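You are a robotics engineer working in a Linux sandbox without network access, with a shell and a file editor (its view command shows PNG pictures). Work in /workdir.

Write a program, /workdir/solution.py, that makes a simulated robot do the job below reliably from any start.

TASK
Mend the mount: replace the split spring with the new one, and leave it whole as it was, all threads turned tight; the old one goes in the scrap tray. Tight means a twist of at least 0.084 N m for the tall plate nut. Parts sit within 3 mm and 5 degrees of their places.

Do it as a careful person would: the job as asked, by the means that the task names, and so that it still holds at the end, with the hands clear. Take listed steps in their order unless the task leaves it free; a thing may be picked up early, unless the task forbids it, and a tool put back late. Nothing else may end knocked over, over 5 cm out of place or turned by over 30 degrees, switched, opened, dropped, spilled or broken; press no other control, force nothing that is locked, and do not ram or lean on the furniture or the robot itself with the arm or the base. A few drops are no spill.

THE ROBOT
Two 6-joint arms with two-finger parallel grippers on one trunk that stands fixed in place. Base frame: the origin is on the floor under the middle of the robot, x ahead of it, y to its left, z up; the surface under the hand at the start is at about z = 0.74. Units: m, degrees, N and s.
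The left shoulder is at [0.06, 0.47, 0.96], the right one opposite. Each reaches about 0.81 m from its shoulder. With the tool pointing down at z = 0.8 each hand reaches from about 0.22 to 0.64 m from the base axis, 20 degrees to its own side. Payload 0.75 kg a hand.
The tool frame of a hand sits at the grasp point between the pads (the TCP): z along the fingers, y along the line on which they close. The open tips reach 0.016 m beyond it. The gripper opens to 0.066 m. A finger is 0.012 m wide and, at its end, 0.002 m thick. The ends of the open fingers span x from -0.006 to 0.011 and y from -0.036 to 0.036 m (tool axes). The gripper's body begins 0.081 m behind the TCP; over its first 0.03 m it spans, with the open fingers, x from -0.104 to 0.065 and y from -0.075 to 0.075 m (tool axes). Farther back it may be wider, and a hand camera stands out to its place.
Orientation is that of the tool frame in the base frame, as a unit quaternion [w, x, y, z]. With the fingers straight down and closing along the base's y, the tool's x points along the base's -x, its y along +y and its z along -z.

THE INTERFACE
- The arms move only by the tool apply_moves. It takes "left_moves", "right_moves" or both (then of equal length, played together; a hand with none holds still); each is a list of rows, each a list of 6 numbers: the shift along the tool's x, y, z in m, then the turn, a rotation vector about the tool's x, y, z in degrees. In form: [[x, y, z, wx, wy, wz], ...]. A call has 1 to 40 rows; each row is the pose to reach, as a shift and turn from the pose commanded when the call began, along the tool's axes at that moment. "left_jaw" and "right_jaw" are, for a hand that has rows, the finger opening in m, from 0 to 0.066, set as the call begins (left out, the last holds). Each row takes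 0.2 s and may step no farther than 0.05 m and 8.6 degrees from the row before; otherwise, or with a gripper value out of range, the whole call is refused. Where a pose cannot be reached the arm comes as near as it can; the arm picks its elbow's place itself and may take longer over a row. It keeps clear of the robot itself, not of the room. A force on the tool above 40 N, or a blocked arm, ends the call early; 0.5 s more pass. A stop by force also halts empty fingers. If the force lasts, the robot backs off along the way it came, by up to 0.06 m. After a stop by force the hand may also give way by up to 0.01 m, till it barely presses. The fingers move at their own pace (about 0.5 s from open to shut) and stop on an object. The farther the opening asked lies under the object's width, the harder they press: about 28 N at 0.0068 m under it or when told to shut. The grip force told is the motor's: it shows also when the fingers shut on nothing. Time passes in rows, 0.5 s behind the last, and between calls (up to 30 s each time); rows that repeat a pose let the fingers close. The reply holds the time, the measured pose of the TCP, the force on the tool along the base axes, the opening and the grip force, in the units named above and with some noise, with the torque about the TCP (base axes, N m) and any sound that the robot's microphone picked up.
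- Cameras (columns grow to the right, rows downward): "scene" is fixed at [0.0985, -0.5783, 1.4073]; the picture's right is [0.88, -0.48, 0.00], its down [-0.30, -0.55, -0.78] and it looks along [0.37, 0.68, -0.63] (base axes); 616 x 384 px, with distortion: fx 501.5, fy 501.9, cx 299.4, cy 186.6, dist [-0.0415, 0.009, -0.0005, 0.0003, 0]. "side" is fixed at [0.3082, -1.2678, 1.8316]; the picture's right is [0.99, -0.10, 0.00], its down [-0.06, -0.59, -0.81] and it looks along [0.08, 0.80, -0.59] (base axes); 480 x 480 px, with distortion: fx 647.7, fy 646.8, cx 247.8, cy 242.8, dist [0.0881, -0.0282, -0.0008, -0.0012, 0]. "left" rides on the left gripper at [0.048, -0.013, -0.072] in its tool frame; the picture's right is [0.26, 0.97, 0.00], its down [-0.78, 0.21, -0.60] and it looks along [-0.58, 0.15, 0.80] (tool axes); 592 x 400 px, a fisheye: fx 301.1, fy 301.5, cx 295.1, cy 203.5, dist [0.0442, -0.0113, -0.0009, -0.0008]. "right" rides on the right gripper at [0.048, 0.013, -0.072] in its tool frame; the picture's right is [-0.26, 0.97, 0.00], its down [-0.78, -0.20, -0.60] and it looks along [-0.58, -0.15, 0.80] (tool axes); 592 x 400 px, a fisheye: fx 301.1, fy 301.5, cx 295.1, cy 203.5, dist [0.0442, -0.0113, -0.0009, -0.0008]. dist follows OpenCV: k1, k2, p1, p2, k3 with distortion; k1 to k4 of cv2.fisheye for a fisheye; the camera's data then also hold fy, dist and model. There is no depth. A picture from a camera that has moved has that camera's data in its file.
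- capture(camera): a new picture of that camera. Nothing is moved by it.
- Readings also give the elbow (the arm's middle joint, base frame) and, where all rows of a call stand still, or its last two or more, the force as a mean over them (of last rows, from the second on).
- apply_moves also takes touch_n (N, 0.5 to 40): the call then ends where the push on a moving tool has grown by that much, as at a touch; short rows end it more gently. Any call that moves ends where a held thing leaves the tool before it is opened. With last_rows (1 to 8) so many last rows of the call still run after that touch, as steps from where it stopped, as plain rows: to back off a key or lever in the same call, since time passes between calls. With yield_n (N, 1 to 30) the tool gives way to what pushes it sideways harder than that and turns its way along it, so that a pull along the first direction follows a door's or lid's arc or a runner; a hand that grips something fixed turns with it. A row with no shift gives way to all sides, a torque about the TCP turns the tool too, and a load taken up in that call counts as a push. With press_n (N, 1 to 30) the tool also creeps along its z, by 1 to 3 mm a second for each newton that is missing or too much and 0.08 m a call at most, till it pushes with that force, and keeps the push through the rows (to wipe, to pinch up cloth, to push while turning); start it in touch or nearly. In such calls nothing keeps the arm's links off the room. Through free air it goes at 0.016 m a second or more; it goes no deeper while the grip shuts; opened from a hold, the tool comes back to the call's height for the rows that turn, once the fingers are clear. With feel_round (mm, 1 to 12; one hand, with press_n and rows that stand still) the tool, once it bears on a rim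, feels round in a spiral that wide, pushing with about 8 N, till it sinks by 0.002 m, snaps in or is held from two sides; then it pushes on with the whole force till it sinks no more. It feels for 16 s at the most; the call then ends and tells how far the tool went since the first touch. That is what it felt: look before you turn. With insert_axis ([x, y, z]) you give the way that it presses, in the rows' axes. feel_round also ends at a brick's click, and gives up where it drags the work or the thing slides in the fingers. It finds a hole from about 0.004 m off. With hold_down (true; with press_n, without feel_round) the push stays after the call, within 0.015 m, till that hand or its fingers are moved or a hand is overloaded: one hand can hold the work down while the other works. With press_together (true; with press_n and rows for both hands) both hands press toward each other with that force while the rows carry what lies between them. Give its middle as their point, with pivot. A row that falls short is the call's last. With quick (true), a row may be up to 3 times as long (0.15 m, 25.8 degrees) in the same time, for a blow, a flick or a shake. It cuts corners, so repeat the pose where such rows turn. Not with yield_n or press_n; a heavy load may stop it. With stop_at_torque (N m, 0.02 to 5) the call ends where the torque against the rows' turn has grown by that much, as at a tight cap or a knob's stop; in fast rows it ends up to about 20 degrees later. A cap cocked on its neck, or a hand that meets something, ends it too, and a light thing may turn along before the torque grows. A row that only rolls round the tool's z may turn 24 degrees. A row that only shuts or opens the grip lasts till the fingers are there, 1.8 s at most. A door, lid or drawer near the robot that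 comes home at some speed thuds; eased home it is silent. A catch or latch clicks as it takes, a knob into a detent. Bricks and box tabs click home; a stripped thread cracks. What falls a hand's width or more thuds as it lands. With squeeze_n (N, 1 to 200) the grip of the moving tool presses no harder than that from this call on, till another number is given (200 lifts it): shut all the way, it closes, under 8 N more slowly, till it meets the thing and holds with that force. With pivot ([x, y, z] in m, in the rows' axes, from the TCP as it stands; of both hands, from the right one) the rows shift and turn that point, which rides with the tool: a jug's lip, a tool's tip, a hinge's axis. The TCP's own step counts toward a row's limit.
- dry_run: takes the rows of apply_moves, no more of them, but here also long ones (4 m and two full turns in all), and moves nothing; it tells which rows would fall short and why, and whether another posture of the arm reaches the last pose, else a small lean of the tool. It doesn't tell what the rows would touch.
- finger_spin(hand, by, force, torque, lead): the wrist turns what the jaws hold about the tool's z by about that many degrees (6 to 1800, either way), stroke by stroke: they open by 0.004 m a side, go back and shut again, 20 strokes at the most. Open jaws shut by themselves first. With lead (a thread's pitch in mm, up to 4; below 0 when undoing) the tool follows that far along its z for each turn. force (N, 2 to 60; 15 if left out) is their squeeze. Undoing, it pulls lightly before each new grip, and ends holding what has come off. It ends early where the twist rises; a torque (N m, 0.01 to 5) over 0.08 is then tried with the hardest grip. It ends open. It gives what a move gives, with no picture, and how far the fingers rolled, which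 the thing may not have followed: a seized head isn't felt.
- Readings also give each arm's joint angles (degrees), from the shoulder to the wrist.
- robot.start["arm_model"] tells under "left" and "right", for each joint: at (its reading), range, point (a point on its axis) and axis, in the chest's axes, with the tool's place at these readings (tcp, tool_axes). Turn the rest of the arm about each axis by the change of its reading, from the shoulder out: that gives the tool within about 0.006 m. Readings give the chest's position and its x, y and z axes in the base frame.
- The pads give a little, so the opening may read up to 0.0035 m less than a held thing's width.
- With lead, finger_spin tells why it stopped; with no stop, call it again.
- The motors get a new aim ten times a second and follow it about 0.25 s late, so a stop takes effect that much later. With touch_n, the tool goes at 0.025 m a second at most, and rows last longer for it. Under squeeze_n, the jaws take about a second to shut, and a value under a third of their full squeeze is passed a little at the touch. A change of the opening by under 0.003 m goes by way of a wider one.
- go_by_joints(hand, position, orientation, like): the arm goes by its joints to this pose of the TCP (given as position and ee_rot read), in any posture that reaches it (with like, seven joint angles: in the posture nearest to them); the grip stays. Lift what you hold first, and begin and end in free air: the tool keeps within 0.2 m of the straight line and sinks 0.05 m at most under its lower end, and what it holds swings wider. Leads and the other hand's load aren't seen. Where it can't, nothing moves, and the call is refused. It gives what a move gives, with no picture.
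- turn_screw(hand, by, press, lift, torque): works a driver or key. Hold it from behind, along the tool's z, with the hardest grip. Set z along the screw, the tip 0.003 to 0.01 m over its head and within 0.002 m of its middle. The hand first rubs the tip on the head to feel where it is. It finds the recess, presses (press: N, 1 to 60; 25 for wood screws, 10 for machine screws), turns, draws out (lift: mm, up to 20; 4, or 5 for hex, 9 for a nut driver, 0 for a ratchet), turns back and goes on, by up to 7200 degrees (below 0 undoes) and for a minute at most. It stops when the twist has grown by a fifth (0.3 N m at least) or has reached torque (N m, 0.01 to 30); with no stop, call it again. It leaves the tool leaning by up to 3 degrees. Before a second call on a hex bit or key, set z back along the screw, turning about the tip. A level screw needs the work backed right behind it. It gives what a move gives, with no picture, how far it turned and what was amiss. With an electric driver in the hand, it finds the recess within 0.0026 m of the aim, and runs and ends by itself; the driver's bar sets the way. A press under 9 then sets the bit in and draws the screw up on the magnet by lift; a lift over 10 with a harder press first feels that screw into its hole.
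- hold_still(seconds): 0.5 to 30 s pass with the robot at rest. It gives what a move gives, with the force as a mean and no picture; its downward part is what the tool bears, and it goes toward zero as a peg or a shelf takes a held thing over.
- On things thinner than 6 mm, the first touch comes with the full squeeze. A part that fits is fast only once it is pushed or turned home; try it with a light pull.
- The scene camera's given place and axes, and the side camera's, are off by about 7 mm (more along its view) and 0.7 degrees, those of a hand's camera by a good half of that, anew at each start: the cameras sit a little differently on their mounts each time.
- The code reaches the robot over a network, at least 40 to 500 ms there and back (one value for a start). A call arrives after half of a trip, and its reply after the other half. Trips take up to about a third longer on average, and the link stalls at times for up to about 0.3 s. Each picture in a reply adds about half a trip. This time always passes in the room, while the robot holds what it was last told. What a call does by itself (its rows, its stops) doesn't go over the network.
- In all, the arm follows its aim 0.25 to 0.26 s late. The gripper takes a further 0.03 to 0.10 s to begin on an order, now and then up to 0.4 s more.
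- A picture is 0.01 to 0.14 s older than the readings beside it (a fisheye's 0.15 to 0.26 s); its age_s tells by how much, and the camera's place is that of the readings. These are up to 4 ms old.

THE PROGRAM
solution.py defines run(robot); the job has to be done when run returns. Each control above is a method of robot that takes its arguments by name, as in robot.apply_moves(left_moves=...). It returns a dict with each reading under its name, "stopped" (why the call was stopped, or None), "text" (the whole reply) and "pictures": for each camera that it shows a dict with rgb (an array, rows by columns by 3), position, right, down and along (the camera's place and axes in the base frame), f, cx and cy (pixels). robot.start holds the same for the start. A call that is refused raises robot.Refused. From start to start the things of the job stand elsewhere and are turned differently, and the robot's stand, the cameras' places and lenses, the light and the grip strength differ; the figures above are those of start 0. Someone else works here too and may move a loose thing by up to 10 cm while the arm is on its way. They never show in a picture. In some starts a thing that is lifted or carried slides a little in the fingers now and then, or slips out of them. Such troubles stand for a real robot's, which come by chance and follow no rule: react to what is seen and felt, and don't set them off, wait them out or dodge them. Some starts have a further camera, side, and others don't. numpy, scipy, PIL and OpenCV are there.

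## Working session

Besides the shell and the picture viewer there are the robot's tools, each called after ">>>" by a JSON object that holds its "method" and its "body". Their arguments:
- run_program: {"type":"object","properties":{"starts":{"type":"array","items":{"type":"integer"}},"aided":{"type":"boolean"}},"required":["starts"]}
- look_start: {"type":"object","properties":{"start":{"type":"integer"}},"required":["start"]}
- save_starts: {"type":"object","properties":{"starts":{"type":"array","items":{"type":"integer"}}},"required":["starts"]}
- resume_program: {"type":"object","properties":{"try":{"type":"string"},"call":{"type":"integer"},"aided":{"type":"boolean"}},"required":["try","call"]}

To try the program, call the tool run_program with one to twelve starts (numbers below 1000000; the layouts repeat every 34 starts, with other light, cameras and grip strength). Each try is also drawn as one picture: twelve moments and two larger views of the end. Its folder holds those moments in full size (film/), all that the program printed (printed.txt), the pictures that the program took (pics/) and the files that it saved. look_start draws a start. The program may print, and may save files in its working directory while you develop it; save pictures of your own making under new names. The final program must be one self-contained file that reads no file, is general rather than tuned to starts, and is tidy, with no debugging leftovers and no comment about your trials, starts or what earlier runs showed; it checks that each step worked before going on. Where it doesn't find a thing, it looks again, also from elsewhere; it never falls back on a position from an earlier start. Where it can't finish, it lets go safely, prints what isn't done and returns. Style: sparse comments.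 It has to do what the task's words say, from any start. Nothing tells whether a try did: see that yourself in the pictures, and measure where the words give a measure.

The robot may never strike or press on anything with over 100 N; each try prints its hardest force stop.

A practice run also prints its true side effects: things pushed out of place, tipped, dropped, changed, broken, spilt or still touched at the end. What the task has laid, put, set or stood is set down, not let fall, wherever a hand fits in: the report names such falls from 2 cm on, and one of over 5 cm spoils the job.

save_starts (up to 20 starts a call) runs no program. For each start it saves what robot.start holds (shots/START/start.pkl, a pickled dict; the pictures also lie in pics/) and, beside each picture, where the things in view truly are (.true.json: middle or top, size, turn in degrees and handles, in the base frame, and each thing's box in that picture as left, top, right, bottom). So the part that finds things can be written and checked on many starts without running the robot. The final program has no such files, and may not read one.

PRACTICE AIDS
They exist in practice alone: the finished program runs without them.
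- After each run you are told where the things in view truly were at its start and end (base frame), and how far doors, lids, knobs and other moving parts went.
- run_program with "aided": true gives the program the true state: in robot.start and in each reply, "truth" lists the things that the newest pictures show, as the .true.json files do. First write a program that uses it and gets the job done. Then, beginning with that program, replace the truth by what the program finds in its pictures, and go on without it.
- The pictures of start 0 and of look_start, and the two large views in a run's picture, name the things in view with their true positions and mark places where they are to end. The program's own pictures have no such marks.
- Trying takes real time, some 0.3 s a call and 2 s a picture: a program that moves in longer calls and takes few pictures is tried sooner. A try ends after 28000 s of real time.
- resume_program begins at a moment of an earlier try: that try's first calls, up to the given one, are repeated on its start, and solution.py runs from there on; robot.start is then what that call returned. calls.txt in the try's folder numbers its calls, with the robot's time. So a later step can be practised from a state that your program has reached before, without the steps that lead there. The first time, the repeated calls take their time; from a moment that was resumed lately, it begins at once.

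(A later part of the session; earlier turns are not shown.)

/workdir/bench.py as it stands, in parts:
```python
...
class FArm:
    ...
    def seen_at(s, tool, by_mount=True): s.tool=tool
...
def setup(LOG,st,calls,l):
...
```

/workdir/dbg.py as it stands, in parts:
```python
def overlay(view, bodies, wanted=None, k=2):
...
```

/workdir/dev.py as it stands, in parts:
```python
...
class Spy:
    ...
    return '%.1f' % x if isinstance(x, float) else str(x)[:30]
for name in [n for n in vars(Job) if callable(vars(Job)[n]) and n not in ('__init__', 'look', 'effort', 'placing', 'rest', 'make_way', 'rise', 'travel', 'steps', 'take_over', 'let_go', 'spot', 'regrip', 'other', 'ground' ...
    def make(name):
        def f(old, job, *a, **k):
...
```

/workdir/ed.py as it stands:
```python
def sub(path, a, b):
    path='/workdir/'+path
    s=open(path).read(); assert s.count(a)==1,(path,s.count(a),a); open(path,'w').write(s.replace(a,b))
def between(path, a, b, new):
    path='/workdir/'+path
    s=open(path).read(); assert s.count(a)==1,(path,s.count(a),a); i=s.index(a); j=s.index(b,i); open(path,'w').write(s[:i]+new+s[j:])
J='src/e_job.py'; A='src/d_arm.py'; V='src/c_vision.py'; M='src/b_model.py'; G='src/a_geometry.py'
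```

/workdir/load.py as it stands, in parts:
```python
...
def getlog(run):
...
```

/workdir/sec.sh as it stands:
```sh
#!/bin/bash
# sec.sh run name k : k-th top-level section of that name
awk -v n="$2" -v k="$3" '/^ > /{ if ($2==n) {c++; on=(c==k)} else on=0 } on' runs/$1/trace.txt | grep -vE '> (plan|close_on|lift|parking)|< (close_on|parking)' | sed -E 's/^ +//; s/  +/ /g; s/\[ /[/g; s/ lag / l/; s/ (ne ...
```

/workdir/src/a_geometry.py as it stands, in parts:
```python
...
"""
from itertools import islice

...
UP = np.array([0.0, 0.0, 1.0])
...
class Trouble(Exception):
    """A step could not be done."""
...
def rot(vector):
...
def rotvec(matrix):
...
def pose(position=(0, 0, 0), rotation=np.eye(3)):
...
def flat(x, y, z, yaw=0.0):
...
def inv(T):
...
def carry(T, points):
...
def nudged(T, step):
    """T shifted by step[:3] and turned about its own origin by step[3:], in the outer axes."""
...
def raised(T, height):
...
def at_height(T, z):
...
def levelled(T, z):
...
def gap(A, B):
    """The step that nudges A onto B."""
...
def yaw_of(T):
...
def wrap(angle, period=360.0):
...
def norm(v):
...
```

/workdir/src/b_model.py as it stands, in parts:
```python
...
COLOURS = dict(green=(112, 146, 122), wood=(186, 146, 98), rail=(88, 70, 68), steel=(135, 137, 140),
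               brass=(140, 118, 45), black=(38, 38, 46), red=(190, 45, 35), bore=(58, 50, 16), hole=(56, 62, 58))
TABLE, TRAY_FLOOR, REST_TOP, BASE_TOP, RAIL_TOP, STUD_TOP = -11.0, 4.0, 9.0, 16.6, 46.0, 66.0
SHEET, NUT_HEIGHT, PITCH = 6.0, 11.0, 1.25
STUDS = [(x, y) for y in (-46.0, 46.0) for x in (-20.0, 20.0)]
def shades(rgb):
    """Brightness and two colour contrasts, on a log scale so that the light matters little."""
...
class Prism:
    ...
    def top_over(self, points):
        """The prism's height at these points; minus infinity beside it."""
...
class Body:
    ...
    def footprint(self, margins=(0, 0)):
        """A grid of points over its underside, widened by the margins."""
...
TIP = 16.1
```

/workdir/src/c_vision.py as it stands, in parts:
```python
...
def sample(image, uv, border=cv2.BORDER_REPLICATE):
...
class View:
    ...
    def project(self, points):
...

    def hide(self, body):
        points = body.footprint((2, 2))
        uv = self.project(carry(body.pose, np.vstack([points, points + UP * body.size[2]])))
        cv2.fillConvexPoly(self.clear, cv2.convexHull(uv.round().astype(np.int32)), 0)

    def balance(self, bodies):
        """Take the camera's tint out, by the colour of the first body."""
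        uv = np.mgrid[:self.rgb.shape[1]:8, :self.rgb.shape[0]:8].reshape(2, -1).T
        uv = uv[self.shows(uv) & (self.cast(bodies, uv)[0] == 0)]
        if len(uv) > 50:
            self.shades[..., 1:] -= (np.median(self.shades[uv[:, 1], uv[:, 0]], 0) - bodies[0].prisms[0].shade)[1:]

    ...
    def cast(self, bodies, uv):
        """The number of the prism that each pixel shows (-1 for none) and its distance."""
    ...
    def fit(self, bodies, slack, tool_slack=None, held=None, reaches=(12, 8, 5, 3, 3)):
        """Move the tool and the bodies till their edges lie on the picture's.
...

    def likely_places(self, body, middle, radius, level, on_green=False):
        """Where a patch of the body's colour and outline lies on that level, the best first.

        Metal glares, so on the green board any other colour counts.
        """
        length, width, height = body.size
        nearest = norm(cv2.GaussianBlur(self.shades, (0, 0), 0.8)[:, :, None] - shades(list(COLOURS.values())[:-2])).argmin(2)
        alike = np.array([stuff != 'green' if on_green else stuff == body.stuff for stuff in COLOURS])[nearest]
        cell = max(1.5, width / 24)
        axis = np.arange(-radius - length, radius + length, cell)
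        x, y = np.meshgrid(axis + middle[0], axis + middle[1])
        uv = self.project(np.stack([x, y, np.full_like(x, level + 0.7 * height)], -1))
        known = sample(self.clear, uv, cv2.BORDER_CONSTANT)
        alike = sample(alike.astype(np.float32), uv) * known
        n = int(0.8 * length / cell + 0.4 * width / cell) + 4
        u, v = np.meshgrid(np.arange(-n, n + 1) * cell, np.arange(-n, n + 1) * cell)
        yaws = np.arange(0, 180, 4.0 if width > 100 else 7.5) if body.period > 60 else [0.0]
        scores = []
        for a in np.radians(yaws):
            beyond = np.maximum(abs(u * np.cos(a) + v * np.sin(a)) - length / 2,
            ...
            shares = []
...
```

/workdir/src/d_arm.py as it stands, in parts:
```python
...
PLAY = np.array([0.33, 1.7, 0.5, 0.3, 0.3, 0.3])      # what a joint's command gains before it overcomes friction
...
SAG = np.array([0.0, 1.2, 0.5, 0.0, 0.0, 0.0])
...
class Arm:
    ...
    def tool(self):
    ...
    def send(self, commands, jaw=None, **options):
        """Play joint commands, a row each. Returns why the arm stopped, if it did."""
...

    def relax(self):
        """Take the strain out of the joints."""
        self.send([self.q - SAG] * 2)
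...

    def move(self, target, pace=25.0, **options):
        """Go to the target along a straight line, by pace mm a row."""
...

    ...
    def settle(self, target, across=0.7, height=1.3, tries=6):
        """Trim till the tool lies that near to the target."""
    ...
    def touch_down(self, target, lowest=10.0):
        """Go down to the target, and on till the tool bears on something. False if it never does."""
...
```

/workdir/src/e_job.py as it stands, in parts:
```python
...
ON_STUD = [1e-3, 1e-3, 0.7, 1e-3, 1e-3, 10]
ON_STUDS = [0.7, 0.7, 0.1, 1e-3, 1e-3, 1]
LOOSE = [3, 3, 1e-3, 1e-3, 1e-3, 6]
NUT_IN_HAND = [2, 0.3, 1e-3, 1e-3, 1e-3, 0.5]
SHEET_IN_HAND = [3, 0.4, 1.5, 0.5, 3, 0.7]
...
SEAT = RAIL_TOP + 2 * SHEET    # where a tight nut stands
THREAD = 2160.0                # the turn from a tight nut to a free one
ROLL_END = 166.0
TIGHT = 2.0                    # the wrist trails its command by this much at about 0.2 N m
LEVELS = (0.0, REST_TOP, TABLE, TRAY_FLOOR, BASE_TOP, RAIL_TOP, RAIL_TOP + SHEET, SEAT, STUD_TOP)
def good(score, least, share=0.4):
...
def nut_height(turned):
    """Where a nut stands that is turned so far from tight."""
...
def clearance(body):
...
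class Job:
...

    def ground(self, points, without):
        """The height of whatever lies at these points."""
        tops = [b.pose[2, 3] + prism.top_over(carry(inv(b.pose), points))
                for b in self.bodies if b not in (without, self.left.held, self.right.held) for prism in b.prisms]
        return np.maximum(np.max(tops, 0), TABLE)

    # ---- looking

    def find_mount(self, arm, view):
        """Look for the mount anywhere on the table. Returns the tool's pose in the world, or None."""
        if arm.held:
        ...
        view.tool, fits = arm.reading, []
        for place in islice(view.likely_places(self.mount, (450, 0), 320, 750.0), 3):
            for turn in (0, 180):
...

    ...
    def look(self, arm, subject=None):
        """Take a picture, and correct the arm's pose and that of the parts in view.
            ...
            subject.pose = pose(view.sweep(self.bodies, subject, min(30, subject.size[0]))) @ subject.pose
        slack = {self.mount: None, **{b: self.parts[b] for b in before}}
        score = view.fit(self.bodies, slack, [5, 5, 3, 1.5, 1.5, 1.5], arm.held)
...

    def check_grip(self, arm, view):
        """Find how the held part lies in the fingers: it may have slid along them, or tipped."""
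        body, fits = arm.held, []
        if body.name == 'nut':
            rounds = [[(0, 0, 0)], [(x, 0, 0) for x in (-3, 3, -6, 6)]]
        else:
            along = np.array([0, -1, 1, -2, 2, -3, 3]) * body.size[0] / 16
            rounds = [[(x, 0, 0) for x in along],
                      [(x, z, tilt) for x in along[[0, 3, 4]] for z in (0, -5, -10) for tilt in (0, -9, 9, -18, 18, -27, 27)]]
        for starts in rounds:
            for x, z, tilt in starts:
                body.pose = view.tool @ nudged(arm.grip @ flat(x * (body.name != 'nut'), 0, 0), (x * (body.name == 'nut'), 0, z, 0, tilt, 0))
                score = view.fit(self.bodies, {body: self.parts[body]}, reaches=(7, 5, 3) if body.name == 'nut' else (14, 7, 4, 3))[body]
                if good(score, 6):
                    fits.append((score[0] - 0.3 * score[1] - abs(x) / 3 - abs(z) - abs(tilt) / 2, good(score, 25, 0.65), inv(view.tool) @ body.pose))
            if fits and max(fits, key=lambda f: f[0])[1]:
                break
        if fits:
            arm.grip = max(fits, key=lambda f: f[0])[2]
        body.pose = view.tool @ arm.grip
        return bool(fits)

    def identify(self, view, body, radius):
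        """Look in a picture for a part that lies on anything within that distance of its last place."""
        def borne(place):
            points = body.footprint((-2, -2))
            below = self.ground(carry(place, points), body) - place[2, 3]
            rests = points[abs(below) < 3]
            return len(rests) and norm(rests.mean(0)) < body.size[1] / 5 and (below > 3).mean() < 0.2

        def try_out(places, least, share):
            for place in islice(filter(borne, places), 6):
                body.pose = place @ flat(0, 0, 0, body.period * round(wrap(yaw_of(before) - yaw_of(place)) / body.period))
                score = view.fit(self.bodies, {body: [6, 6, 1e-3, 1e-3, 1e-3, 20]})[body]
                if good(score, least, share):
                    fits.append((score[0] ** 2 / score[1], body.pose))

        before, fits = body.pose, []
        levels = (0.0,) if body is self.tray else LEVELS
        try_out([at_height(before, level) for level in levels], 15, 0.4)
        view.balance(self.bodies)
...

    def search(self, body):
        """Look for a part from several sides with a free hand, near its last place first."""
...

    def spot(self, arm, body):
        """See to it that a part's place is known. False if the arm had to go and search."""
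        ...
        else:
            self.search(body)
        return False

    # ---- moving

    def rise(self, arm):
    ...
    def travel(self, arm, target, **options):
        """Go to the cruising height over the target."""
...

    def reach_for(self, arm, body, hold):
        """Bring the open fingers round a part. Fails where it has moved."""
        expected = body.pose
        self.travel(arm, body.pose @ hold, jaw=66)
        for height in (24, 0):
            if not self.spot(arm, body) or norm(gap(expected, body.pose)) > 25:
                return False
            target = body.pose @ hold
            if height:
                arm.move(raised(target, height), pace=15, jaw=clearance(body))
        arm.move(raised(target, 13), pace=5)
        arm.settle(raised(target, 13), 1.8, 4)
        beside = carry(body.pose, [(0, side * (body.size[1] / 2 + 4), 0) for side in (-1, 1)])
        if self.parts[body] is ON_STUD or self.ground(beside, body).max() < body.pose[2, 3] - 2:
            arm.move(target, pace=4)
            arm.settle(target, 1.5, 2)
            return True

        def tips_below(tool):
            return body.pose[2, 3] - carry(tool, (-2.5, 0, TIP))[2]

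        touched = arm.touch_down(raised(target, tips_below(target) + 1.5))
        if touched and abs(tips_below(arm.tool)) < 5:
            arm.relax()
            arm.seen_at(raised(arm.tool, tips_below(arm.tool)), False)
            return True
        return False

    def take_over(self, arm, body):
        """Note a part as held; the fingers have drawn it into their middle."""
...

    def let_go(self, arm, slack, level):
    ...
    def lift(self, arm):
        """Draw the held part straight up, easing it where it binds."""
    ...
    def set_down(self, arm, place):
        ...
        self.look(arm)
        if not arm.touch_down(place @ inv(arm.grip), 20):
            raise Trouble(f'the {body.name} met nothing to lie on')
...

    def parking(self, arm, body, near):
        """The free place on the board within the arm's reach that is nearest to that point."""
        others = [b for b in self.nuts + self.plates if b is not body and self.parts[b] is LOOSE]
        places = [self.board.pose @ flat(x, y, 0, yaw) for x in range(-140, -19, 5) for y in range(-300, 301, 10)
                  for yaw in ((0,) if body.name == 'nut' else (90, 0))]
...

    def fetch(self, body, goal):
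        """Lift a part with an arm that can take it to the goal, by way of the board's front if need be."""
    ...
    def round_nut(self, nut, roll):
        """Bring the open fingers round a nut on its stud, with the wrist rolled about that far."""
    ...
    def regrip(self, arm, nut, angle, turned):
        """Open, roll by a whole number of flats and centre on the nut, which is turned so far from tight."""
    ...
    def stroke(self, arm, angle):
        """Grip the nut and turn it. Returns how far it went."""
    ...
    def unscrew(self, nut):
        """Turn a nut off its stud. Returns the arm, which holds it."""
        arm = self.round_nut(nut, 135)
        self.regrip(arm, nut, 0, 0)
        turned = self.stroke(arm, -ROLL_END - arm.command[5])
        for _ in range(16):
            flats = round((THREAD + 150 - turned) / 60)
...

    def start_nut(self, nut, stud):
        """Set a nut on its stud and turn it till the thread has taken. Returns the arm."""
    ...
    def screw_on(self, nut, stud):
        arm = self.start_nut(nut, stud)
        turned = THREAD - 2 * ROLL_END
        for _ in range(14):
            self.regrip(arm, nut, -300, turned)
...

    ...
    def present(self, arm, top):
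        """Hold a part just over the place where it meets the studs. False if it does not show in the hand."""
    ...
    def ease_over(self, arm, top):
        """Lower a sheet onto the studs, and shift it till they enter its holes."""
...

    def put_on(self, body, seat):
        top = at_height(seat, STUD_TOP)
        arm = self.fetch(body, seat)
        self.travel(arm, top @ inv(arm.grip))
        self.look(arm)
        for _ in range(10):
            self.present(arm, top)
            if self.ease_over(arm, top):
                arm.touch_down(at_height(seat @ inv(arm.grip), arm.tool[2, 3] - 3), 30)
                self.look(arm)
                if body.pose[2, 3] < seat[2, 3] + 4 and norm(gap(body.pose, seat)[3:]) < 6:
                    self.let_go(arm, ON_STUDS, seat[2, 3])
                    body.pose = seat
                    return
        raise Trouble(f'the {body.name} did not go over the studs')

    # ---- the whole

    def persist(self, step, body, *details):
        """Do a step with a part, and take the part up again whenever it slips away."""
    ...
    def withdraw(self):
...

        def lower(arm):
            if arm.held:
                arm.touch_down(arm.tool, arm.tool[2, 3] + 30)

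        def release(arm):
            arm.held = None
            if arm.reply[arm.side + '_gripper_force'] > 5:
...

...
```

```bash
cd /workdir && for r in runs/014_*; do echo -n "$r: "; awk '/^ > /{ if (n) printf "%d(%d/%d) ", c, u, t; n=($2=="put_on"); c=0; u=0; t=0} n&&/> present/{c++; t++} n&&/< present False/{u++} END{ if (n) printf "%d(%d/%d)", c,u,t; print ""}' $r/trace.txt; done; ./sec.sh 014_start25 put_on 1 150 | sed -n 1,75p
```

```text
runs/014_start13: 1(0/1) 1(0/1) 1(0/1) 
runs/014_start19: 1(0/1) 1(0/1) 1(0/1) 
runs/014_start2: 1(0/1) 
runs/014_start20: 10(10/10) 
runs/014_start23: 1(0/1) 1(0/1) 1(0/1) 
runs/014_start25: 0(0/0) 0(0/0) 
runs/014_start3: 1(0/1) 1(0/1) 1(0/1) 
runs/014_start31: 
runs/014_start33: 1(0/1) 1(0/1) 1(0/1) 
runs/014_start5: 
runs/014_start6: 1(0/1) 1(0/1) 1(0/1) 
runs/014_start7: 4(0/4) 1(0/1) 1(0/1) 
> put_on (new spring[98. -247. 9.], [0. 0. 46.]) t=561
> fetch (new spring[98. -247. 9.], [0. 0. 46.]) t=561
> pick (new spring[98. -247. 9.], [0. 0. 46.]) t=561
< plan (right, [-5. 0. 14.])
> reach_for (right, new spring[98. -247. 9.], [-5. 0. 14.]) t=561
#279 move l t[-21.6 249.7 102.1] y90.1 q6 72 l-0.2 o66.1/0 Fz-5 T-0.05
#280 move l t[-181.7 150.2 244.2] y179.1 q6 -45 l-0.4 o66.1/0 Fz-5 T-0.06
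#281 move r t[94.3 -252.8 88.1] y89.6 q6 124 l-0.1 o66.1/0 Fz0 T0.01
#282 LOOK corr [2.1 -2.8 -2.1 -0. -0.6 -0. ] NOMOUNT 
#283 move r t[98.2 -246.6 34. ] y90.4 q6 123 l-0.3 o66.1/0 Fz2 T0.03
#284 LOOK corr [0.6 -0.7 2. 0.5 -0.1 -0. ] NOMOUNT 
#285 move r t[95.8 -248.7 17.1] y90.4 q6 123 l-0.0 o66.1/0 Fz2 T0.04
#286 move r t[96. -249.1 8.1] y90.4 q6 123 l-0.4 o66.1/0 Fz3 T0.00
< reach_for True
#287 jaws r t[96.9 -248.2 8.2] y90.9 q6 123 l0.1 o57.2/32 Fz4 T0.02
< pick right
#288 move r H[95.2 -246.5 14.7] y90.6 q6 123 l0.0 o57.2/33 Fz-6 T0.01
#289 move r H[99.4 -244.4 28.3] y90.6 q6 123 l-0.4 o57.2/33 Fz-5 T0.00
#290 move r H[96.5 -246.1 36.8] y91.4 q6 122 l0.2 o57.2/33 Fz-5 T-0.04
#291 move r H[95.4 -247.7 100.4] y91.4 q6 123 l0.3 o57.2/33 Fz-6 T0.02
> set_down (right, [-110. -180. 0.]) t=587
#292 move r H[-110.2 -177.2 107.9] y89.9 q6 145 l0.3 o57.2/33 Fz-3 T0.00
#293 LOOK corr [-0. 0. -0. 0. 0. 0.] NOMOUNT grip [-0.4 -0.8 -0.2] G[2.4 14.8] H[-110. -177.7 108.6]
#294 move r H[-109. -181.8 15.9] y90.1 q6 144 l0.4 o57.2/33 Fz2 T0.03
#295 LOOK corr [0. -0. -0. -0. -0. -0.] NOMOUNT grip [0.9 -0.7 0. ] G[3.2 14.1] H[-109.2 -181. 16.6]
#296 move r H[-109.8 -179.4 3.8] y89.5 q6 145 l0.2 o57.2/33 Fz10 T-0.08
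#297 relax r H[-109.6 -179. 3.9] y89.5 q6 145 l0.0 o57.2/33 Fz-2 T0.05
#298 jaws r t[-109.5 -181.8 1.7] y89.6 q6 145 l0.1 o66.1/0 Fz-1 T0.02
#299 move r t[-109.4 -182.4 32. ] y89.6 q6 145 l0.0 o66.1/0 Fz-5 T0.04
#300 LOOK corr [-0.1 -0.6 -2.6 -0.5 0.2 0. ] NOMOUNT 
> pick (new spring[-110. -179. 0.], [0. 0. 46.]) t=602
< plan (left, [6. 0. 14.])
> reach_for (left, new spring[-110. -179. 0.], [6. 0. 14.]) t=602
#301 move r t[-111. -183.8 101.4] y89.8 q6 146 l0.2 o66.1/0 Fz-6 T-0.01
#302 move r t[-183.8 -395. 251.7] y179.5 q6 45 l-0.0 o66.1/0 Fz2 T-0.02
#303 move l t[-113.1 -173.5 90.3] y-90.5 q6 -151 l-0.3 o66.1/0 Fz-0 T-0.01
#304 LOOK corr [2.5 2.1 2. 1.4 0.7 -1.2] mo198/318 
#305 move l t[-106.4 -179.4 24.3] y-91.8 q6 -150 l0.3 o66.1/0 Fz3 T-0.04
#306 LOOK corr [0.2 -0.6 1. 0.1 -0.3 0.3] mo61/99 
#307 move l t[-106.2 -176.5 10.8] y-91.9 q6 -149 l0.4 o66.1/0 Fz3 T-0.06
#308 move l t[-108. -176.7 1.9] y-92.4 q6 -148 l0.2 o66.1/0 Fz6 T-0.10
#309 move l t[-107.8 -176.8 1.6] y-92.2 q6 -149 l-0.2 o66.1/0 Fz8 T-0.10
#310 relax l t[-107.7 -177.2 1.7] y-92.2 q6 -148 l-0.1 o66.1/0 Fz1 T-0.07
< reach_for True
#311 jaws l t[-108.5 -176.2 1. ] y-92.1 q6 -149 l0.2 o57.4/33 Fz0 T0.05
< pick left
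#312 move l H[-107.7 -177.8 5.8] y87.9 q6 -149 l0.1 o57.4/33 Fz-6 T-0.01
#313 move l H[-108.5 -180.9 17.4] y87.9 q6 -149 l0.2 o57.4/33 Fz-7 T0.00
#314 move l H[-109.4 -177.8 25.4] y87.9 q6 -149 l-0.0 o57.4/32 Fz-7 T0.05
#315 move l H[-110.4 -177.3 100.5] y87.8 q6 -150 l-0.1 o57.4/33 Fz-7 T0.03
< fetch left
!!#316 apply_moves t=633.6 stopped=stopped in row 9 (left hand): the held thing left the tool; the commanded pose is now the measured one | 
```

```bash
cd /workdir && cat t10.py t14.py t23.py t8.py; ls runs/014_start25/look_03[1-6]*
```

```text
exec(open('bench.py').read())
rng=np.random.default_rng(int(sys.argv[1]))
runs=['013_start%d'%s for s in ((1,18,23,19),(6,13,20,25))[int(sys.argv[1])%2]]
res={}
t0=time.time()
for run,LOG,st,calls,l in cases(runs, lambda r,l: l[4][2,3]>105 and norm(gap(l[3],l[4]))>0.01 and not (r[-2:] in ('19','20') and l[1]>362-(r[-2:]=="20")*40) and not (r[-2:]=="t1" and 596<l[1]<620)):
    job,view,h,grip=setup(LOG,st,calls,l)
    job.left.held=h
    for body in job.parts:
        if job.parts[body] is not LOOSE or norm(body.pose[:2,3]-l[4][:2,3])>170: continue
        if rng.random()>dict(nut=.3,plate=.8,tray=.8).get(body.name,1): continue
        uv=view.project(carry(body.pose,body.footprint()))
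        vis=view.shows(uv).mean()
        if vis<0.75 or h is job.old or (body is job.tray and job.old.pose[2,3]<10): continue
        if h:
            v=FArm(view,l[4],h,grip).view(); v.hide(h)
            if v.shows(uv).mean()<.75: continue
        true=body.pose
        a=rng.uniform(0,6.28); d=rng.uniform(20,100)
        body.pose=flat(true[0,3]+d*np.cos(a),true[1,3]+d*np.sin(a),true[2,3],yaw_of(true)+rng.uniform(-40,40))
        v=FArm(view,l[4],h,grip).view(); v.shades=v.shades.copy()
        t=time.time()
        ok=job.identify(v,body,140)
        err=norm(body.pose[:3,3]-true[:3,3])
        kind='good' if ok and err<6 else 'WRONG' if ok else 'unseen'
        res.setdefault(body.name,[]).append(kind)
        if kind!='good': print(run,l[1],body.name,true[:3,3],kind,body.pose[:3,3],'vis %.2f t %.0f'%(vis,time.time()-t),flush=True)
        body.pose=true
    if time.time()-t0>520: break
from collections import Counter
for k in sorted(res): print(k,dict(Counter(res[k])))
print(time.time()-t0)
exec(open('bench.py').read())
rng=np.random.default_rng(int(sys.argv[1]))
runs=['013_start%d'%s for s in ((1,18,23),(6,13,25))[int(sys.argv[1])%2]]
res={}
t0=time.time()
for run,LOG,st,calls,l in cases(runs, lambda r,l: l[4][2,3]>105 and norm(gap(l[3],l[4]))>0.01 and l[9] is None and not (r[-2:]=="t1" and 595<l[1]<620)):
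    job,view,h,grip=setup(LOG,st,calls,l)
    kind=rng.choice(['nut','nut','plate','spring'])
    place=flat(*(l[4][:2,3]+rng.normal(size=2)*20),0,rng.uniform(0,180))
    body=make_nut(place) if kind=='nut' else make_sheet('plate','steel',58,24,place) if kind=='plate' else make_sheet('ghost','black',123,58,place)
    job.parts[body]=LOOSE
    ok=job.identify(view,body,140)
    res.setdefault(kind,[]).append(ok)
    if ok: print(run,l[1],kind,body.pose[:3,3],view.fit(job.bodies,{body:LOOSE})[body],flush=True)
    if time.time()-t0>400: break
for k in res: print(k,sum(res[k]),len(res[k]))
exec(open('bench.py').read())
# perturb the grip and see whether check_grip comes back
rng=np.random.default_rng(2)
runs=['014_start%d'%s for s in ((3,19,23,2,25),(6,7,33,13,5))[int(sys.argv[1])]]
res={}
t0=time.time()
for run,LOG,st,calls,l in cases(runs, lambda r,l: l[9] is not None and not (r.endswith('t7') and 300<l[1]<354) and not (r.endswith('t2') and l[1]>290)):
    job,view,h,grip=setup(LOG,st,calls,l)
    if h.name=='nut' or rng.random()>.6: continue
    for kind in ('none','slide','deep','tip'):
        d=dict(none=(0,0,0),slide=(rng.uniform(-1,1)*h.size[0]/6,0,0),deep=(rng.normal()*2,rng.uniform(2,9),rng.normal()*3),tip=(rng.normal()*2,0,rng.uniform(-25,25)))[kind]
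        arm=FArm(view,l[4],h,nudged(grip@flat(d[0],0,0),(0,0,d[1],0,d[2],0)))
        t=time.time(); ok=job.check_grip(arm,view); t=time.time()-t
        e=gap(grip,arm.grip); err=norm(e*[1,1,1,.5,.5,.5])
        r='good' if ok and err<2 else 'WRONG' if ok else 'unseen'
        res.setdefault((h.name,kind),[]).append(r)
        if r!='good': print(run,l[1],h.name,kind,np.array(d),r,e[[0,2,4]],'z %.0f t %.1f'%(l[4][2,3],t),flush=True)
    if time.time()-t0>500: break
from collections import Counter
for k in sorted(res): print(k,dict(Counter(res[k])))
print(time.time()-t0)
exec(open('bench.py').read())
rng=np.random.default_rng(1)
runs=['014_start%d'%s for s in ((3,19,23,2,25),(6,7,33,13,5))[int(sys.argv[1])]]
res={}
t0=time.time()
for run,LOG,st,calls,l in cases(runs, lambda r,l: (l[4][2,3]>105 or l[4][2,3]<50) and norm(gap(l[3],l[4]))>0.01 and not (r.endswith('t7') and 300<l[1]<380) and not (r.endswith('25') and l[1]>316) and not (r.endswith('13') and l[1]>510)):
    job,view,h,grip=setup(LOG,st,calls,l)
    if rng.random()>(.35 if h is None or h.name=='nut' else .8): continue
    ref=l[4]
    sub=min([b for b in job.parts if b is not h],key=lambda b: norm(b.pose[:2,3]-ref[:2,3]))
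    if h is not None: sub=job.tray if sub is job.tray else job.mount
    if h is not None and sub is job.mount and norm(ref[:2,3])>70: continue
    if norm(sub.pose[:2,3]-ref[:2,3])>70: continue
    rel=inv(ref)@sub.pose
    poses=[b.pose for b in job.bodies]
    for size in ((3,12,25) if ref[2,3]>105 else (3,)):
        for b,p in zip(job.bodies,poses): b.pose=p
        a=rng.uniform(0,6.28); k=1 if ref[2,3]>105 else .4
        arm=FArm(view,nudged(ref,(size*np.cos(a),size*np.sin(a),rng.normal()*3*k,rng.normal()*k,rng.normal()*k,rng.normal()*2*k)),h,grip)
        v,seen=job.look(arm,None if sub is job.mount else sub)
        err=norm((inv(arm.tool)@sub.pose)[:3,3]-rel[:3,3])
        ok=sub in seen if job.parts.get(sub) is LOOSE else job.mount in seen
        kind='good' if ok and err<(2.5 if sub is not job.tray else 8) else 'WRONG' if ok else 'unseen'
        res.setdefault((sub.name,h.name if h else '',job.parts.get(sub) is LOOSE,size),[]).append(kind)
        if kind=='WRONG' and err>3.5 or kind=='unseen' and size<20: print(run,l[1],sub.name,size,kind,round(err,1),[b.name for b in seen],flush=True)
    if time.time()-t0>500: break
from collections import Counter
for k in sorted(res): print(k,dict(Counter(res[k])))
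print(time.time()-t0)
runs/014_start25/look_0318.jpg
runs/014_start25/look_0320.jpg
runs/014_start25/look_0322.jpg
runs/014_start25/look_0324.jpg
runs/014_start25/look_0326.jpg
runs/014_start25/look_0328.jpg
runs/014_start25/look_0330.jpg
runs/014_start25/look_0333.jpg
runs/014_start25/look_0335.jpg
runs/014_start25/look_0337.jpg
runs/014_start25/look_0339.jpg
runs/014_start25/look_0342.jpg
runs/014_start25/look_0344.jpg
runs/014_start25/look_0346.jpg
runs/014_start25/look_0348.jpg
runs/014_start25/look_0350.jpg
runs/014_start25/look_0352.jpg
```

```bash
cd /workdir && mkdir -p old/src015a && cp src/*.py old/src015a/ && cat > e4.py <<'EOF'
from ed import *
# vision: patches and silhouettes
between(V, "    def hide(self, body):", "    def balance(", '''    def silhouette(self, body, place, margin=0):
        points = body.footprint((margin, margin))
        uv = self.project(carry(place, np.vstack([points, points + UP * body.size[2]])))
        return cv2.fillConvexPoly(np.zeros_like(self.clear), cv2.convexHull(uv.round().astype(np.int32)), 1)

    def hide(self, body):
        self.clear = self.clear * (1 - self.silhouette(body, body.pose, 2))

''')
between(V, "    def likely_places(", "        cell = max(", '''    def patches(self, stuff, bodies=()):
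        """Where the picture has the colour of that stuff, and where that tells something.

        Metal glares, so where these bodies would leave the green board bare, any other colour counts.
        """
        names = np.array(list(COLOURS)[:-2])
        soft = cv2.GaussianBlur(self.shades, (0, 0), 0.8)
        shown = names[norm(soft[:, :, None] - shades([COLOURS[name] for name in names])).argmin(2)]
        alike, known = shown == stuff, self.clear
        if bodies:
            rows, columns = np.mgrid[:shown.shape[0], :shown.shape[1]]
            number = self.cast(bodies, np.c_[columns[::3, ::3].ravel(), rows[::3, ::3].ravel()] + 1)[0]
            expected = np.array([prism.stuff for b in bodies for prism in b.prisms] + [''])[number]
            expected = expected.reshape(rows[::3, ::3].shape)[rows // 3, columns // 3]
            alike, known = np.where(expected == 'green', shown != 'green', alike), known * (expected != stuff)
        return alike * known, known

    def likely_places(self, body, patches, middle, radius, level):
        """Where a patch with the body's outline lies on that level, the best first."""
        length, width, height = body.size
''')
sub(V, '''        known = sample(self.clear, uv, cv2.BORDER_CONSTANT)
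        alike = sample(alike.astype(np.float32), uv) * known
''', '''        alike, known = (sample(image, uv, cv2.BORDER_CONSTANT) for image in patches)
''')
sub(J, "view.likely_places(self.mount, (450, 0), 320, 750.0)", "view.likely_places(self.mount, view.patches('wood'), (450, 0), 320, 750.0)")

sub(J, "NUT_IN_HAND = ", "PROPPED = [3, 3, 2, 3, 3, 6]\nNUT_IN_HAND = ")
sub(J, "    # ---- looking\n", '''    def resting(self, body, place):
        """The pose over that place in which a sheet lies as low as the things under it let it."""
        points = body.footprint((-1, -1))
        slopes = np.mgrid[-0.7:0.7:29j, -0.7:0.7:15j].reshape(2, -1).T
        heights = (self.ground(carry(place, points), body) - slopes @ points[:, :2].T).max(1)
        best = (heights + norm(slopes)).argmin()
        along, across = np.degrees(np.arctan(slopes[best]))
        return at_height(place, heights[best]) @ pose(rotation=rot((across, -along, 0)))

    def slack(self, body):
        return PROPPED if self.parts[body] is LOOSE and body.pose[2, 2] < 0.999 else self.parts[body]

    # ---- looking
''')
sub(J, "**{b: self.parts[b] for b in before}}", "**{b: self.slack(b) for b in before}}")
between(J, "    def check_grip(", "    def search(", '''    def check_grip(self, arm, view):
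        """Find how the held part lies in the fingers: it may have slid along them, or tipped."""
        body, fits = arm.held, []
        if body.name == 'nut':
            rounds, reaches = [[(0, 0, 0)], [(x, 0, 0) for x in (-3, 3, -6, 6)]], (7, 5, 3)
        else:
            along, reaches = np.array([0, -2, 2, -1, 1, -3, 3]) * body.size[0] / 16, (14, 7, 4, 3)
            rounds = [product(along, [0], [0]), product(along[:3], (0, -5, -10), range(-27, 28, 9))]
        for starts in rounds:
            for x, z, tilt in starts:
                body.pose = view.tool @ nudged(arm.grip @ flat(x, 0, 0), (0, 0, z, 0, tilt, 0))
                score = view.fit(self.bodies, {body: self.parts[body]}, reaches=reaches)[body]
                if good(score, 6):
                    merit = score[0] - 0.3 * score[1] - abs(x) / 3 - abs(z) - abs(tilt) / 2
                    fits.append((merit, good(score, 25, 0.65), inv(view.tool) @ body.pose))
            _, sure, grip = max(fits, key=lambda f: f[0], default=(0, False, arm.grip))
            if sure:
                break
        arm.grip, body.pose = grip, view.tool @ grip
        return bool(fits)

    def borne(self, body, place):
        """Whether a part could lie flat at that place."""
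        points = body.footprint((-2, -2))
        below = self.ground(carry(place, points), body) - place[2, 3]
        rests = points[abs(below) < 3]
        return len(rests) and norm(rests.mean(0)) < body.size[1] / 5 and (below > 3).mean() < 0.2

    def prop_up(self, view, body, patches, place):
        """The resting pose near that place in which a sheet best covers the patches of a picture."""
        gain = patches[0] - patches[1] / 2
        for step in (12, 12, 8, 5, 3, 2):
            trials = [place @ flat(x, y, 0, turn) for x, y, turn in product((0, -step, step), repeat=3)]
            place = max(trials, key=lambda p: (gain * view.silhouette(body, self.resting(body, p))).sum())
        return self.resting(body, place)

    def identify(self, view, body, radius):
        """Look in a picture for a part that lies on anything within that distance of its last place."""
        def try_out(place, least, share):
            body.pose = place @ flat(0, 0, 0, body.period * round(wrap(yaw_of(before) - yaw_of(place)) / body.period))
            score = view.fit(self.bodies, {body: np.multiply(self.slack(body), 2.5)})[body]
            if good(score, least, share):
                fits.append((score[0] ** 2 / score[1], body.pose))

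        before, fits = body.pose, []
        levels = (0.0,) if body is self.tray else LEVELS
        for level in levels:
            if self.borne(body, levelled(before, level)):
                try_out(levelled(before, level), 15, 0.4)
        view.balance(self.bodies)
        for other in self.parts:
            if other is not body and (other.stuff == body.stuff or other in (arm.held for arm in self.arms)):
                view.hide(other)
        patches = view.patches(body.stuff, [b for b in self.bodies if b is not body and body is not self.tray])
        for level in levels:
            places = list(view.likely_places(body, patches, before[:2, 3], radius, level))
            likely = [place for place in places if self.borne(body, place)][:6]
            if body.size[2] == SHEET and level in (0, BASE_TOP, RAIL_TOP):
                likely += [self.prop_up(view, body, patches, place) for place in places[:2]]
            for place in likely:
                try_out(place, 35 if body.name == 'nut' else 60, 0.55)
        body.pose = max(fits, key=lambda f: f[0])[1] if fits else before
        return bool(fits)

''')
sub(G, "from itertools import islice", "from itertools import islice, product")

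between(J, "    def reach_for(", "    def take_over(", '''    def reach_for(self, arm, body, hold):
        """Bring the open fingers round a part. Fails where it has moved."""
        def over(height):
            return body.pose @ flat(0, 0, height) @ hold

        def tips_over(tool):
            return carry(inv(body.pose) @ tool, (-2.5, 0, TIP))[2]

        expected = body.pose
        self.travel(arm, over(0), jaw=66)
        for height in (24, 13):
            if not self.spot(arm, body) or norm(gap(expected, body.pose)) > 25:
                return False
            if height > 20:
                arm.move(over(height), pace=15, jaw=clearance(body))
        arm.move(over(13), pace=5)
        arm.settle(over(13), 1.8, 4)
        beside = carry(body.pose, [(0, side * (body.size[1] / 2 + 4), 0) for side in (-1, 1)])
        if self.parts[body] is ON_STUD or (self.ground(beside, body) < beside[:, 2] - 2).all():
            arm.move(over(0), pace=4)
            arm.settle(over(0), 1.5, 2)
            return True
        if not arm.touch_down(over(1.5 - tips_over(over(0)))) or abs(tips_over(arm.tool)) > 5:
            return False
        arm.seen_at(raised(arm.tool, -tips_over(arm.tool)), False)
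        arm.relax(0.5)
        return True

''')
between(A, "    def relax(", "    def move(", '''    def relax(self, share=1.0):
        """Take the strain out of the joints, or that share of it."""
        self.send([self.command + share * (self.q - SAG - self.command)] * 2)
        self.taken = self.taken + share * (PLAY / 2 - self.taken)

''')
sub(J, "        if not arm.touch_down(place @ inv(arm.grip), 20):", "        if not arm.touch_down(raised(place @ inv(arm.grip), 2), 22):")
sub(J, "for x in range(-140, -19, 5) for y in range(-300, 301, 10)", "for x in range(-140, 171, 5) for y in range(-330, 331, 10)")
between(J, "    def put_on(", "    # ---- the whole", '''    def put_on(self, body, seat):
        top = at_height(seat, STUD_TOP)
        for _ in range(3):
            arm = self.fetch(body, seat)
            self.travel(arm, top @ inv(arm.grip))
            self.look(arm)
            for _ in range(5):
                if self.present(arm, top) and self.ease_over(arm, top):
                    arm.touch_down(at_height(seat @ inv(arm.grip), arm.tool[2, 3] - 3), 30)
                    self.look(arm)
                    if body.pose[2, 3] < seat[2, 3] + 4 and norm(gap(body.pose, seat)[3:]) < 6:
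                        self.let_go(arm, ON_STUDS, seat[2, 3])
                        body.pose = seat
                        return
            self.lift(arm)
            self.set_down(arm, self.parking(arm, body, (-110, seat[1, 3])))
        raise Trouble(f'the {body.name} did not go over the studs')

''')
between(J, "        def lower(arm):", "        def release(arm):", '''        def lower(arm):
            if arm.held:
                underside = carry(arm.tool @ arm.grip, arm.held.footprint())
                arm.touch_down(raised(arm.tool, (self.ground(underside, arm.held) - underside[:, 2]).max()), 30)

''')
EOF
python e4.py && sed -i "s/'parking', 'crowded')/'parking', 'crowded', 'resting', 'slack', 'borne', 'prop_up')/" dev.py && cat > t25.py <<'EOF'
exec(open('bench.py').read())
import copy
ims=[]
for a in sys.argv[1:]:
    run,n,k=a.split(':'); n=int(n)
    LOG,st,calls=getlog(run)
    l=[l for l in LOG if l[0]=='look' and l[1]==n][0]
    job,view,h,grip=setup(LOG,st,calls,l)
    job.left.held=h
    body=dict(new=job.new,old=job.old,tray=job.tray,p0=job.plates[0],p1=job.plates[1])[k]
    job.parts[body]=LOOSE
    t=time.time(); b0=body.pose
    ok=job.identify(view,body,140)
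    print(a,ok,b0[:3,3],'->',body.pose[:3,3],rotvec(flat(0,0,0,-yaw_of(body.pose))[:3,:3]@body.pose[:3,:3]),'yaw %.1f'%yaw_of(body.pose),view.fit(job.bodies,{body:None})[body],'t %.1f'%(time.time()-t),flush=True)
    ims.append(overlay(view,job.bodies,[body],1))
while len(ims)%3: ims.append(0*ims[0])
cv2.imwrite('tmp/a.jpg',np.vstack([np.hstack(ims[i:i+3]) for i in range(0,len(ims),3)])[...,::-1])
EOF
python t25.py 014_start25:{318,320,322,324,326,328,330,333,335}:new
```

```text
014_start25:318:new True [-22.02 -37.76   0.  ] -> [ -67.72 -107.97   23.18] [  0.01 -25.22   0.  ] yaw 88.7 (122, 124) t 17.6
014_start25:320:new True [-22.02 -37.76   0.  ] -> [ -66.57 -107.85   21.67] [  0.91 -23.5    0.19] yaw 88.1 (121, 134) t 20.3
014_start25:322:new False [-22.02 -37.76   0.  ] -> [-22.02 -37.76   0.  ] [0. 0. 0.] yaw 89.2 (0, 0) t 20.2
014_start25:324:new True [-22.02 -37.76   0.  ] -> [ -69.05 -109.93   24.87] [  1.82 -21.96   0.35] yaw 87.1 (73, 74) t 17.8
014_start25:326:new True [-22.02 -37.76   0.  ] -> [ -67.31 -107.19   21.82] [ -2.28 -24.29  -0.49] yaw 88.7 (150, 172) t 20.2
014_start25:328:new True [-33.42 -80.02  16.6 ] -> [ -67.84 -106.6    24.73] [-0.33 23.76  0.07] yaw -91.6 (73, 96) t 20.1
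014_start25:330:new True [-33.42 -80.02  16.6 ] -> [ -67.97 -109.08   23.91] [  0.23 -23.25   0.05] yaw 89.5 (76, 81) t 18.1
014_start25:333:new True [-34.59 -77.32  16.6 ] -> [ -68.3  -111.05   22.94] [ 0.35 23.84 -0.07] yaw -90.3 (139, 143) t 15.2
014_start25:335:new True [-34.59 -77.32  16.6 ] -> [ -68.13 -110.33   23.31] [  0.37 -23.15   0.08] yaw 89.6 (91, 133) t 16.9
```

View /workdir/tmp/a.jpg

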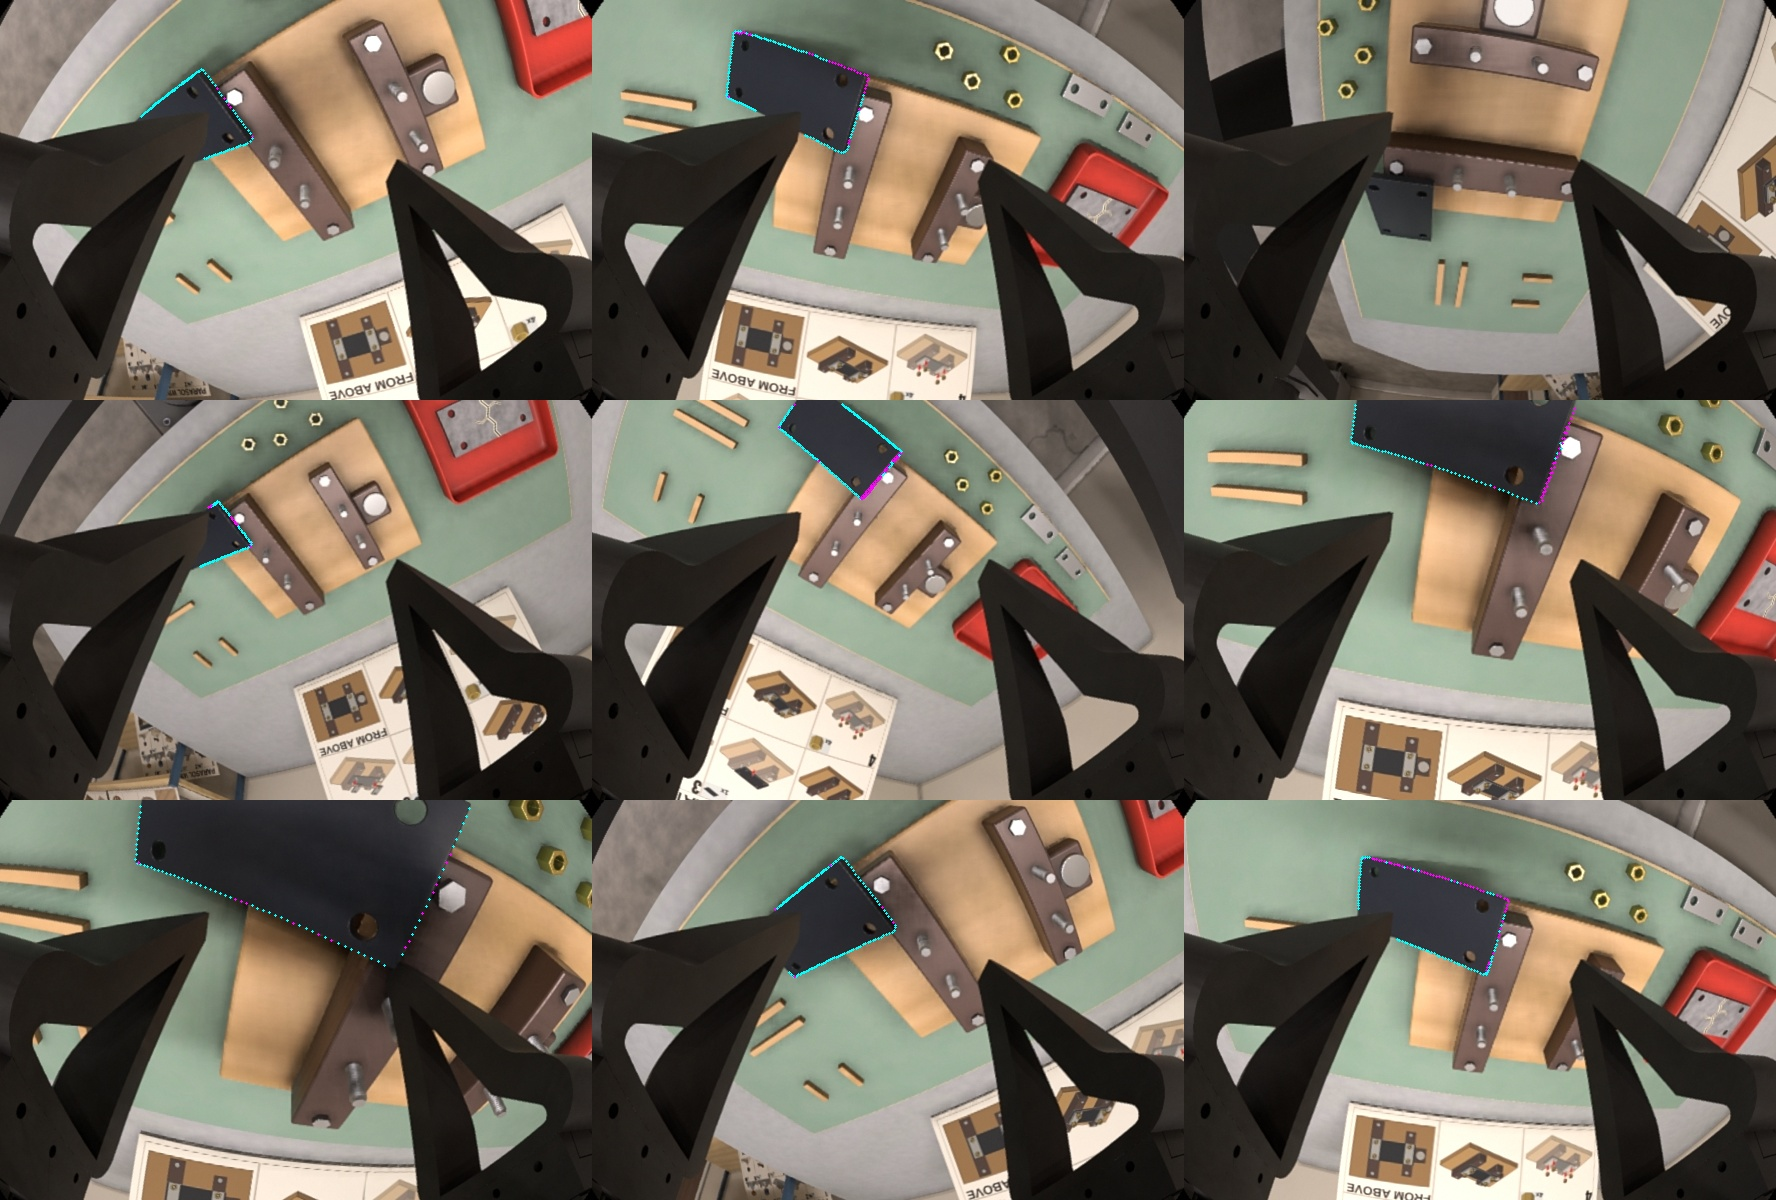

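```bash
cd /workdir && cat > e5.py <<'EOF'
from ed import *
between(J, "    def ground(", "    def resting(", '''    def ground(self, points, without):
        """The height of whatever lies at these points."""
        height = np.full(len(points), TABLE)
        for body in self.bodies:
            if body not in (without, self.left.held, self.right.held):
                local = carry(inv(body.pose), points)
                height = np.max([height] + [body.pose[2, 3] + prism.top_over(local) for prism in body.prisms], 0)
        return height

''')
sub(J, '''        arm = self.round_nut(nut, 135)
        self.regrip(arm, nut, 0, 0)
        turned = self.stroke(arm, -ROLL_END - arm.command[5])
''', '''        turned = HALF_ON if nut.pose[2, 3] > SEAT + 4 else 0.0
        arm = self.round_nut(nut, 135)
        self.regrip(arm, nut, 0, turned)
        turned += self.stroke(arm, -ROLL_END - arm.command[5])
''')
sub(J, '''        arm = self.start_nut(nut, stud)
        turned = THREAD - 2 * ROLL_END
''', '''        if self.parts[nut] is ON_STUD:
            arm, turned = self.round_nut(nut, -135), HALF_ON
        else:
            arm, turned = self.start_nut(nut, stud), THREAD - 2 * ROLL_END
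''')
sub(J, "ROLL_END = 166.0\n", "HALF_ON = 1500.0               # the turn assumed for a nut that is found high on its stud\nROLL_END = 166.0\n")
sub(J, '''                self.search(body)
        raise Trouble(f'the {body.name} keeps''', '''                self.search(body)
                stud = min(STUDS, key=lambda s: norm(body.pose[:2, 3] - s))
                if body.name == 'nut' and norm(body.pose[:2, 3] - stud) < 3:
                    self.parts[body], body.pose = ON_STUD, flat(*stud, nut_height(HALF_ON), yaw_of(body.pose))
        raise Trouble(f'the {body.name} keeps''')
EOF
python e5.py && sed -i 's/HALF_ON/PART_WAY/g; s/PART_WAY = 1500.0               #/PART_WAY = 1500.0              #/' src/e_job.py && (python t10.py 0 > tmp/t10a.txt 2>&1 & python t10.py 1 > tmp/t10b.txt 2>&1; wait; cat tmp/t10a.txt tmp/t10b.txt)
```

```text
013_start1 126 nut [-108.21 -137.78   -0.  ] unseen [ -87.59 -132.35   -0.  ] vis 1.00 t 5
013_start23 222 nut [-117.92  -40.93   -0.  ] unseen [-71.42  16.13  -0.  ] vis 1.00 t 2
013_start23 338 nut [-116.61   73.28   -0.  ] unseen [-91.    29.71  -0.  ] vis 0.75 t 2
new spring {'good': 3}
nut {'unseen': 3, 'good': 26}
plate {'good': 7}
split spring {'good': 5}
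tray {'good': 1}
363.7777760028839
013_start13 176 nut [-115.4    29.91   -0.  ] unseen [-83.02 -21.5   -0.  ] vis 1.00 t 3
013_start25 247 nut [-113.22  -50.17    0.  ] unseen [-80.64 -40.49   0.  ] vis 1.00 t 3
new spring {'good': 1}
nut {'good': 15, 'unseen': 2}
plate {'good': 1}
tray {'good': 1}
101.29626274108887
```

```bash
cd /workdir && sed -i 's/>400: break/>250: break/' t14.py && (python t14.py 0 > tmp/t14a.txt 2>&1 & python t14.py 1 > tmp/t14b.txt 2>&1; wait; cat tmp/t14a.txt tmp/t14b.txt)
```

```text
spring 0 5
plate 0 9
nut 0 7
nut 0 13
plate 0 4
spring 0 3
```

```bash
cd /workdir && cat > t26.py <<'EOF'
exec(open('bench.py').read())
ims=[]
for a in sys.argv[1:]:
    run,n,k=a.split(':'); n=int(n)
    LOG,st,calls=getlog(run)
    l=[l for l in LOG if l[0]=='look' and l[1]==n][0]
    job,view,h,grip=setup(LOG,st,calls,l)
    job.left.held=h
    body=dict(new=job.new,old=job.old,tray=job.tray,p0=job.plates[0],p1=job.plates[1]).get(k)
    arm=FArm(view,l[3],h,grip)
    t=time.time(); b0=body.pose if body else None
    v,seen=job.look(arm,body)
    print(a,gap(l[3],arm.tool),[b.name for b in seen],(gap(b0,body.pose) if body else ''),(gap(grip,arm.grip),arm.grip[:3,3]) if h else '','t %.1f'%(time.time()-t),flush=True)
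    ims.append(overlay(v,job.bodies,None,1))
while len(ims)%3: ims.append(0*ims[0])
cv2.imwrite('tmp/a.jpg',np.vstack([np.hstack(ims[i:i+3]) for i in range(0,len(ims),3)])[...,::-1])
EOF
python t26.py 014_start31:5:old 014_start2:293:x 014_start2:295:x 014_start7:302:new 014_start7:304:new 014_start7:317:x 014_start20:298:new 014_start20:368:x 014_start5:317:tray
```

```text
014_start31:5:old [9.63 8.83 0.57 0.5  0.42 1.01] ['split spring', 'plate', 'nut', 'nut', 'nut', 'nut', 'mount'] [-0.    0.15 -0.01  0.    0.   -0.03]  t 1.3
014_start2:293:x [24.91  3.07 -0.23  0.83 -2.02 -2.74] ['nut', 'nut', 'mount', 'new spring']  (array([-0.02,  0.  ,  0.01,  0.02,  0.01,  0.01]), array([ 3.45,  0.05, 14.47])) t 1.9
014_start2:295:x [23.15  3.76 -0.27  0.73 -1.75 -2.07] ['nut', 'mount', 'new spring']  (array([-0.01,  0.  , -0.  ,  0.01,  0.01, -0.  ]), array([ 3.46,  0.07, 14.44])) t 1.6
014_start7:302:new [ 0.    0.   -1.19 -0.47  1.42  1.94] ['new spring'] [  3.46 -14.     0.    -0.    -0.    -0.07]  t 0.5
014_start7:304:new [ 0.    0.    0.16 -0.41  0.24  0.33] ['new spring'] [  0.76 -20.53   0.     0.    -0.     0.01]  t 0.5
014_start7:317:x [-0.01  0.29  0.06  0.05  0.06  0.04] ['nut', 'mount', 'new spring']  (array([-17.65,   0.21, -10.02,   0.08,  -0.01,   0.04]), array([-13.13,   0.26,   3.9 ])) t 2.3
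014_start20:298:new [ 0.    0.   -2.85 -1.6  -0.35  0.37] ['new spring'] [11.95 17.6   0.    0.   -0.   -3.74]  t 0.4
014_start20:368:x [-2.85 -3.64  1.71 -0.73 -0.65 -0.64] ['nut', 'mount', 'new spring']  (array([ -0.17,   0.46, -10.97,  -0.26,  -3.8 ,   0.13]), array([1.48, 0.46, 7.03])) t 9.8
014_start5:317:tray [-1.99  1.45 -2.06  0.43  0.18  1.11] ['plate', 'nut', 'nut', 'nut', 'nut', 'mount'] [0. 0. 0. 0. 0. 0.]  t 1.9
```

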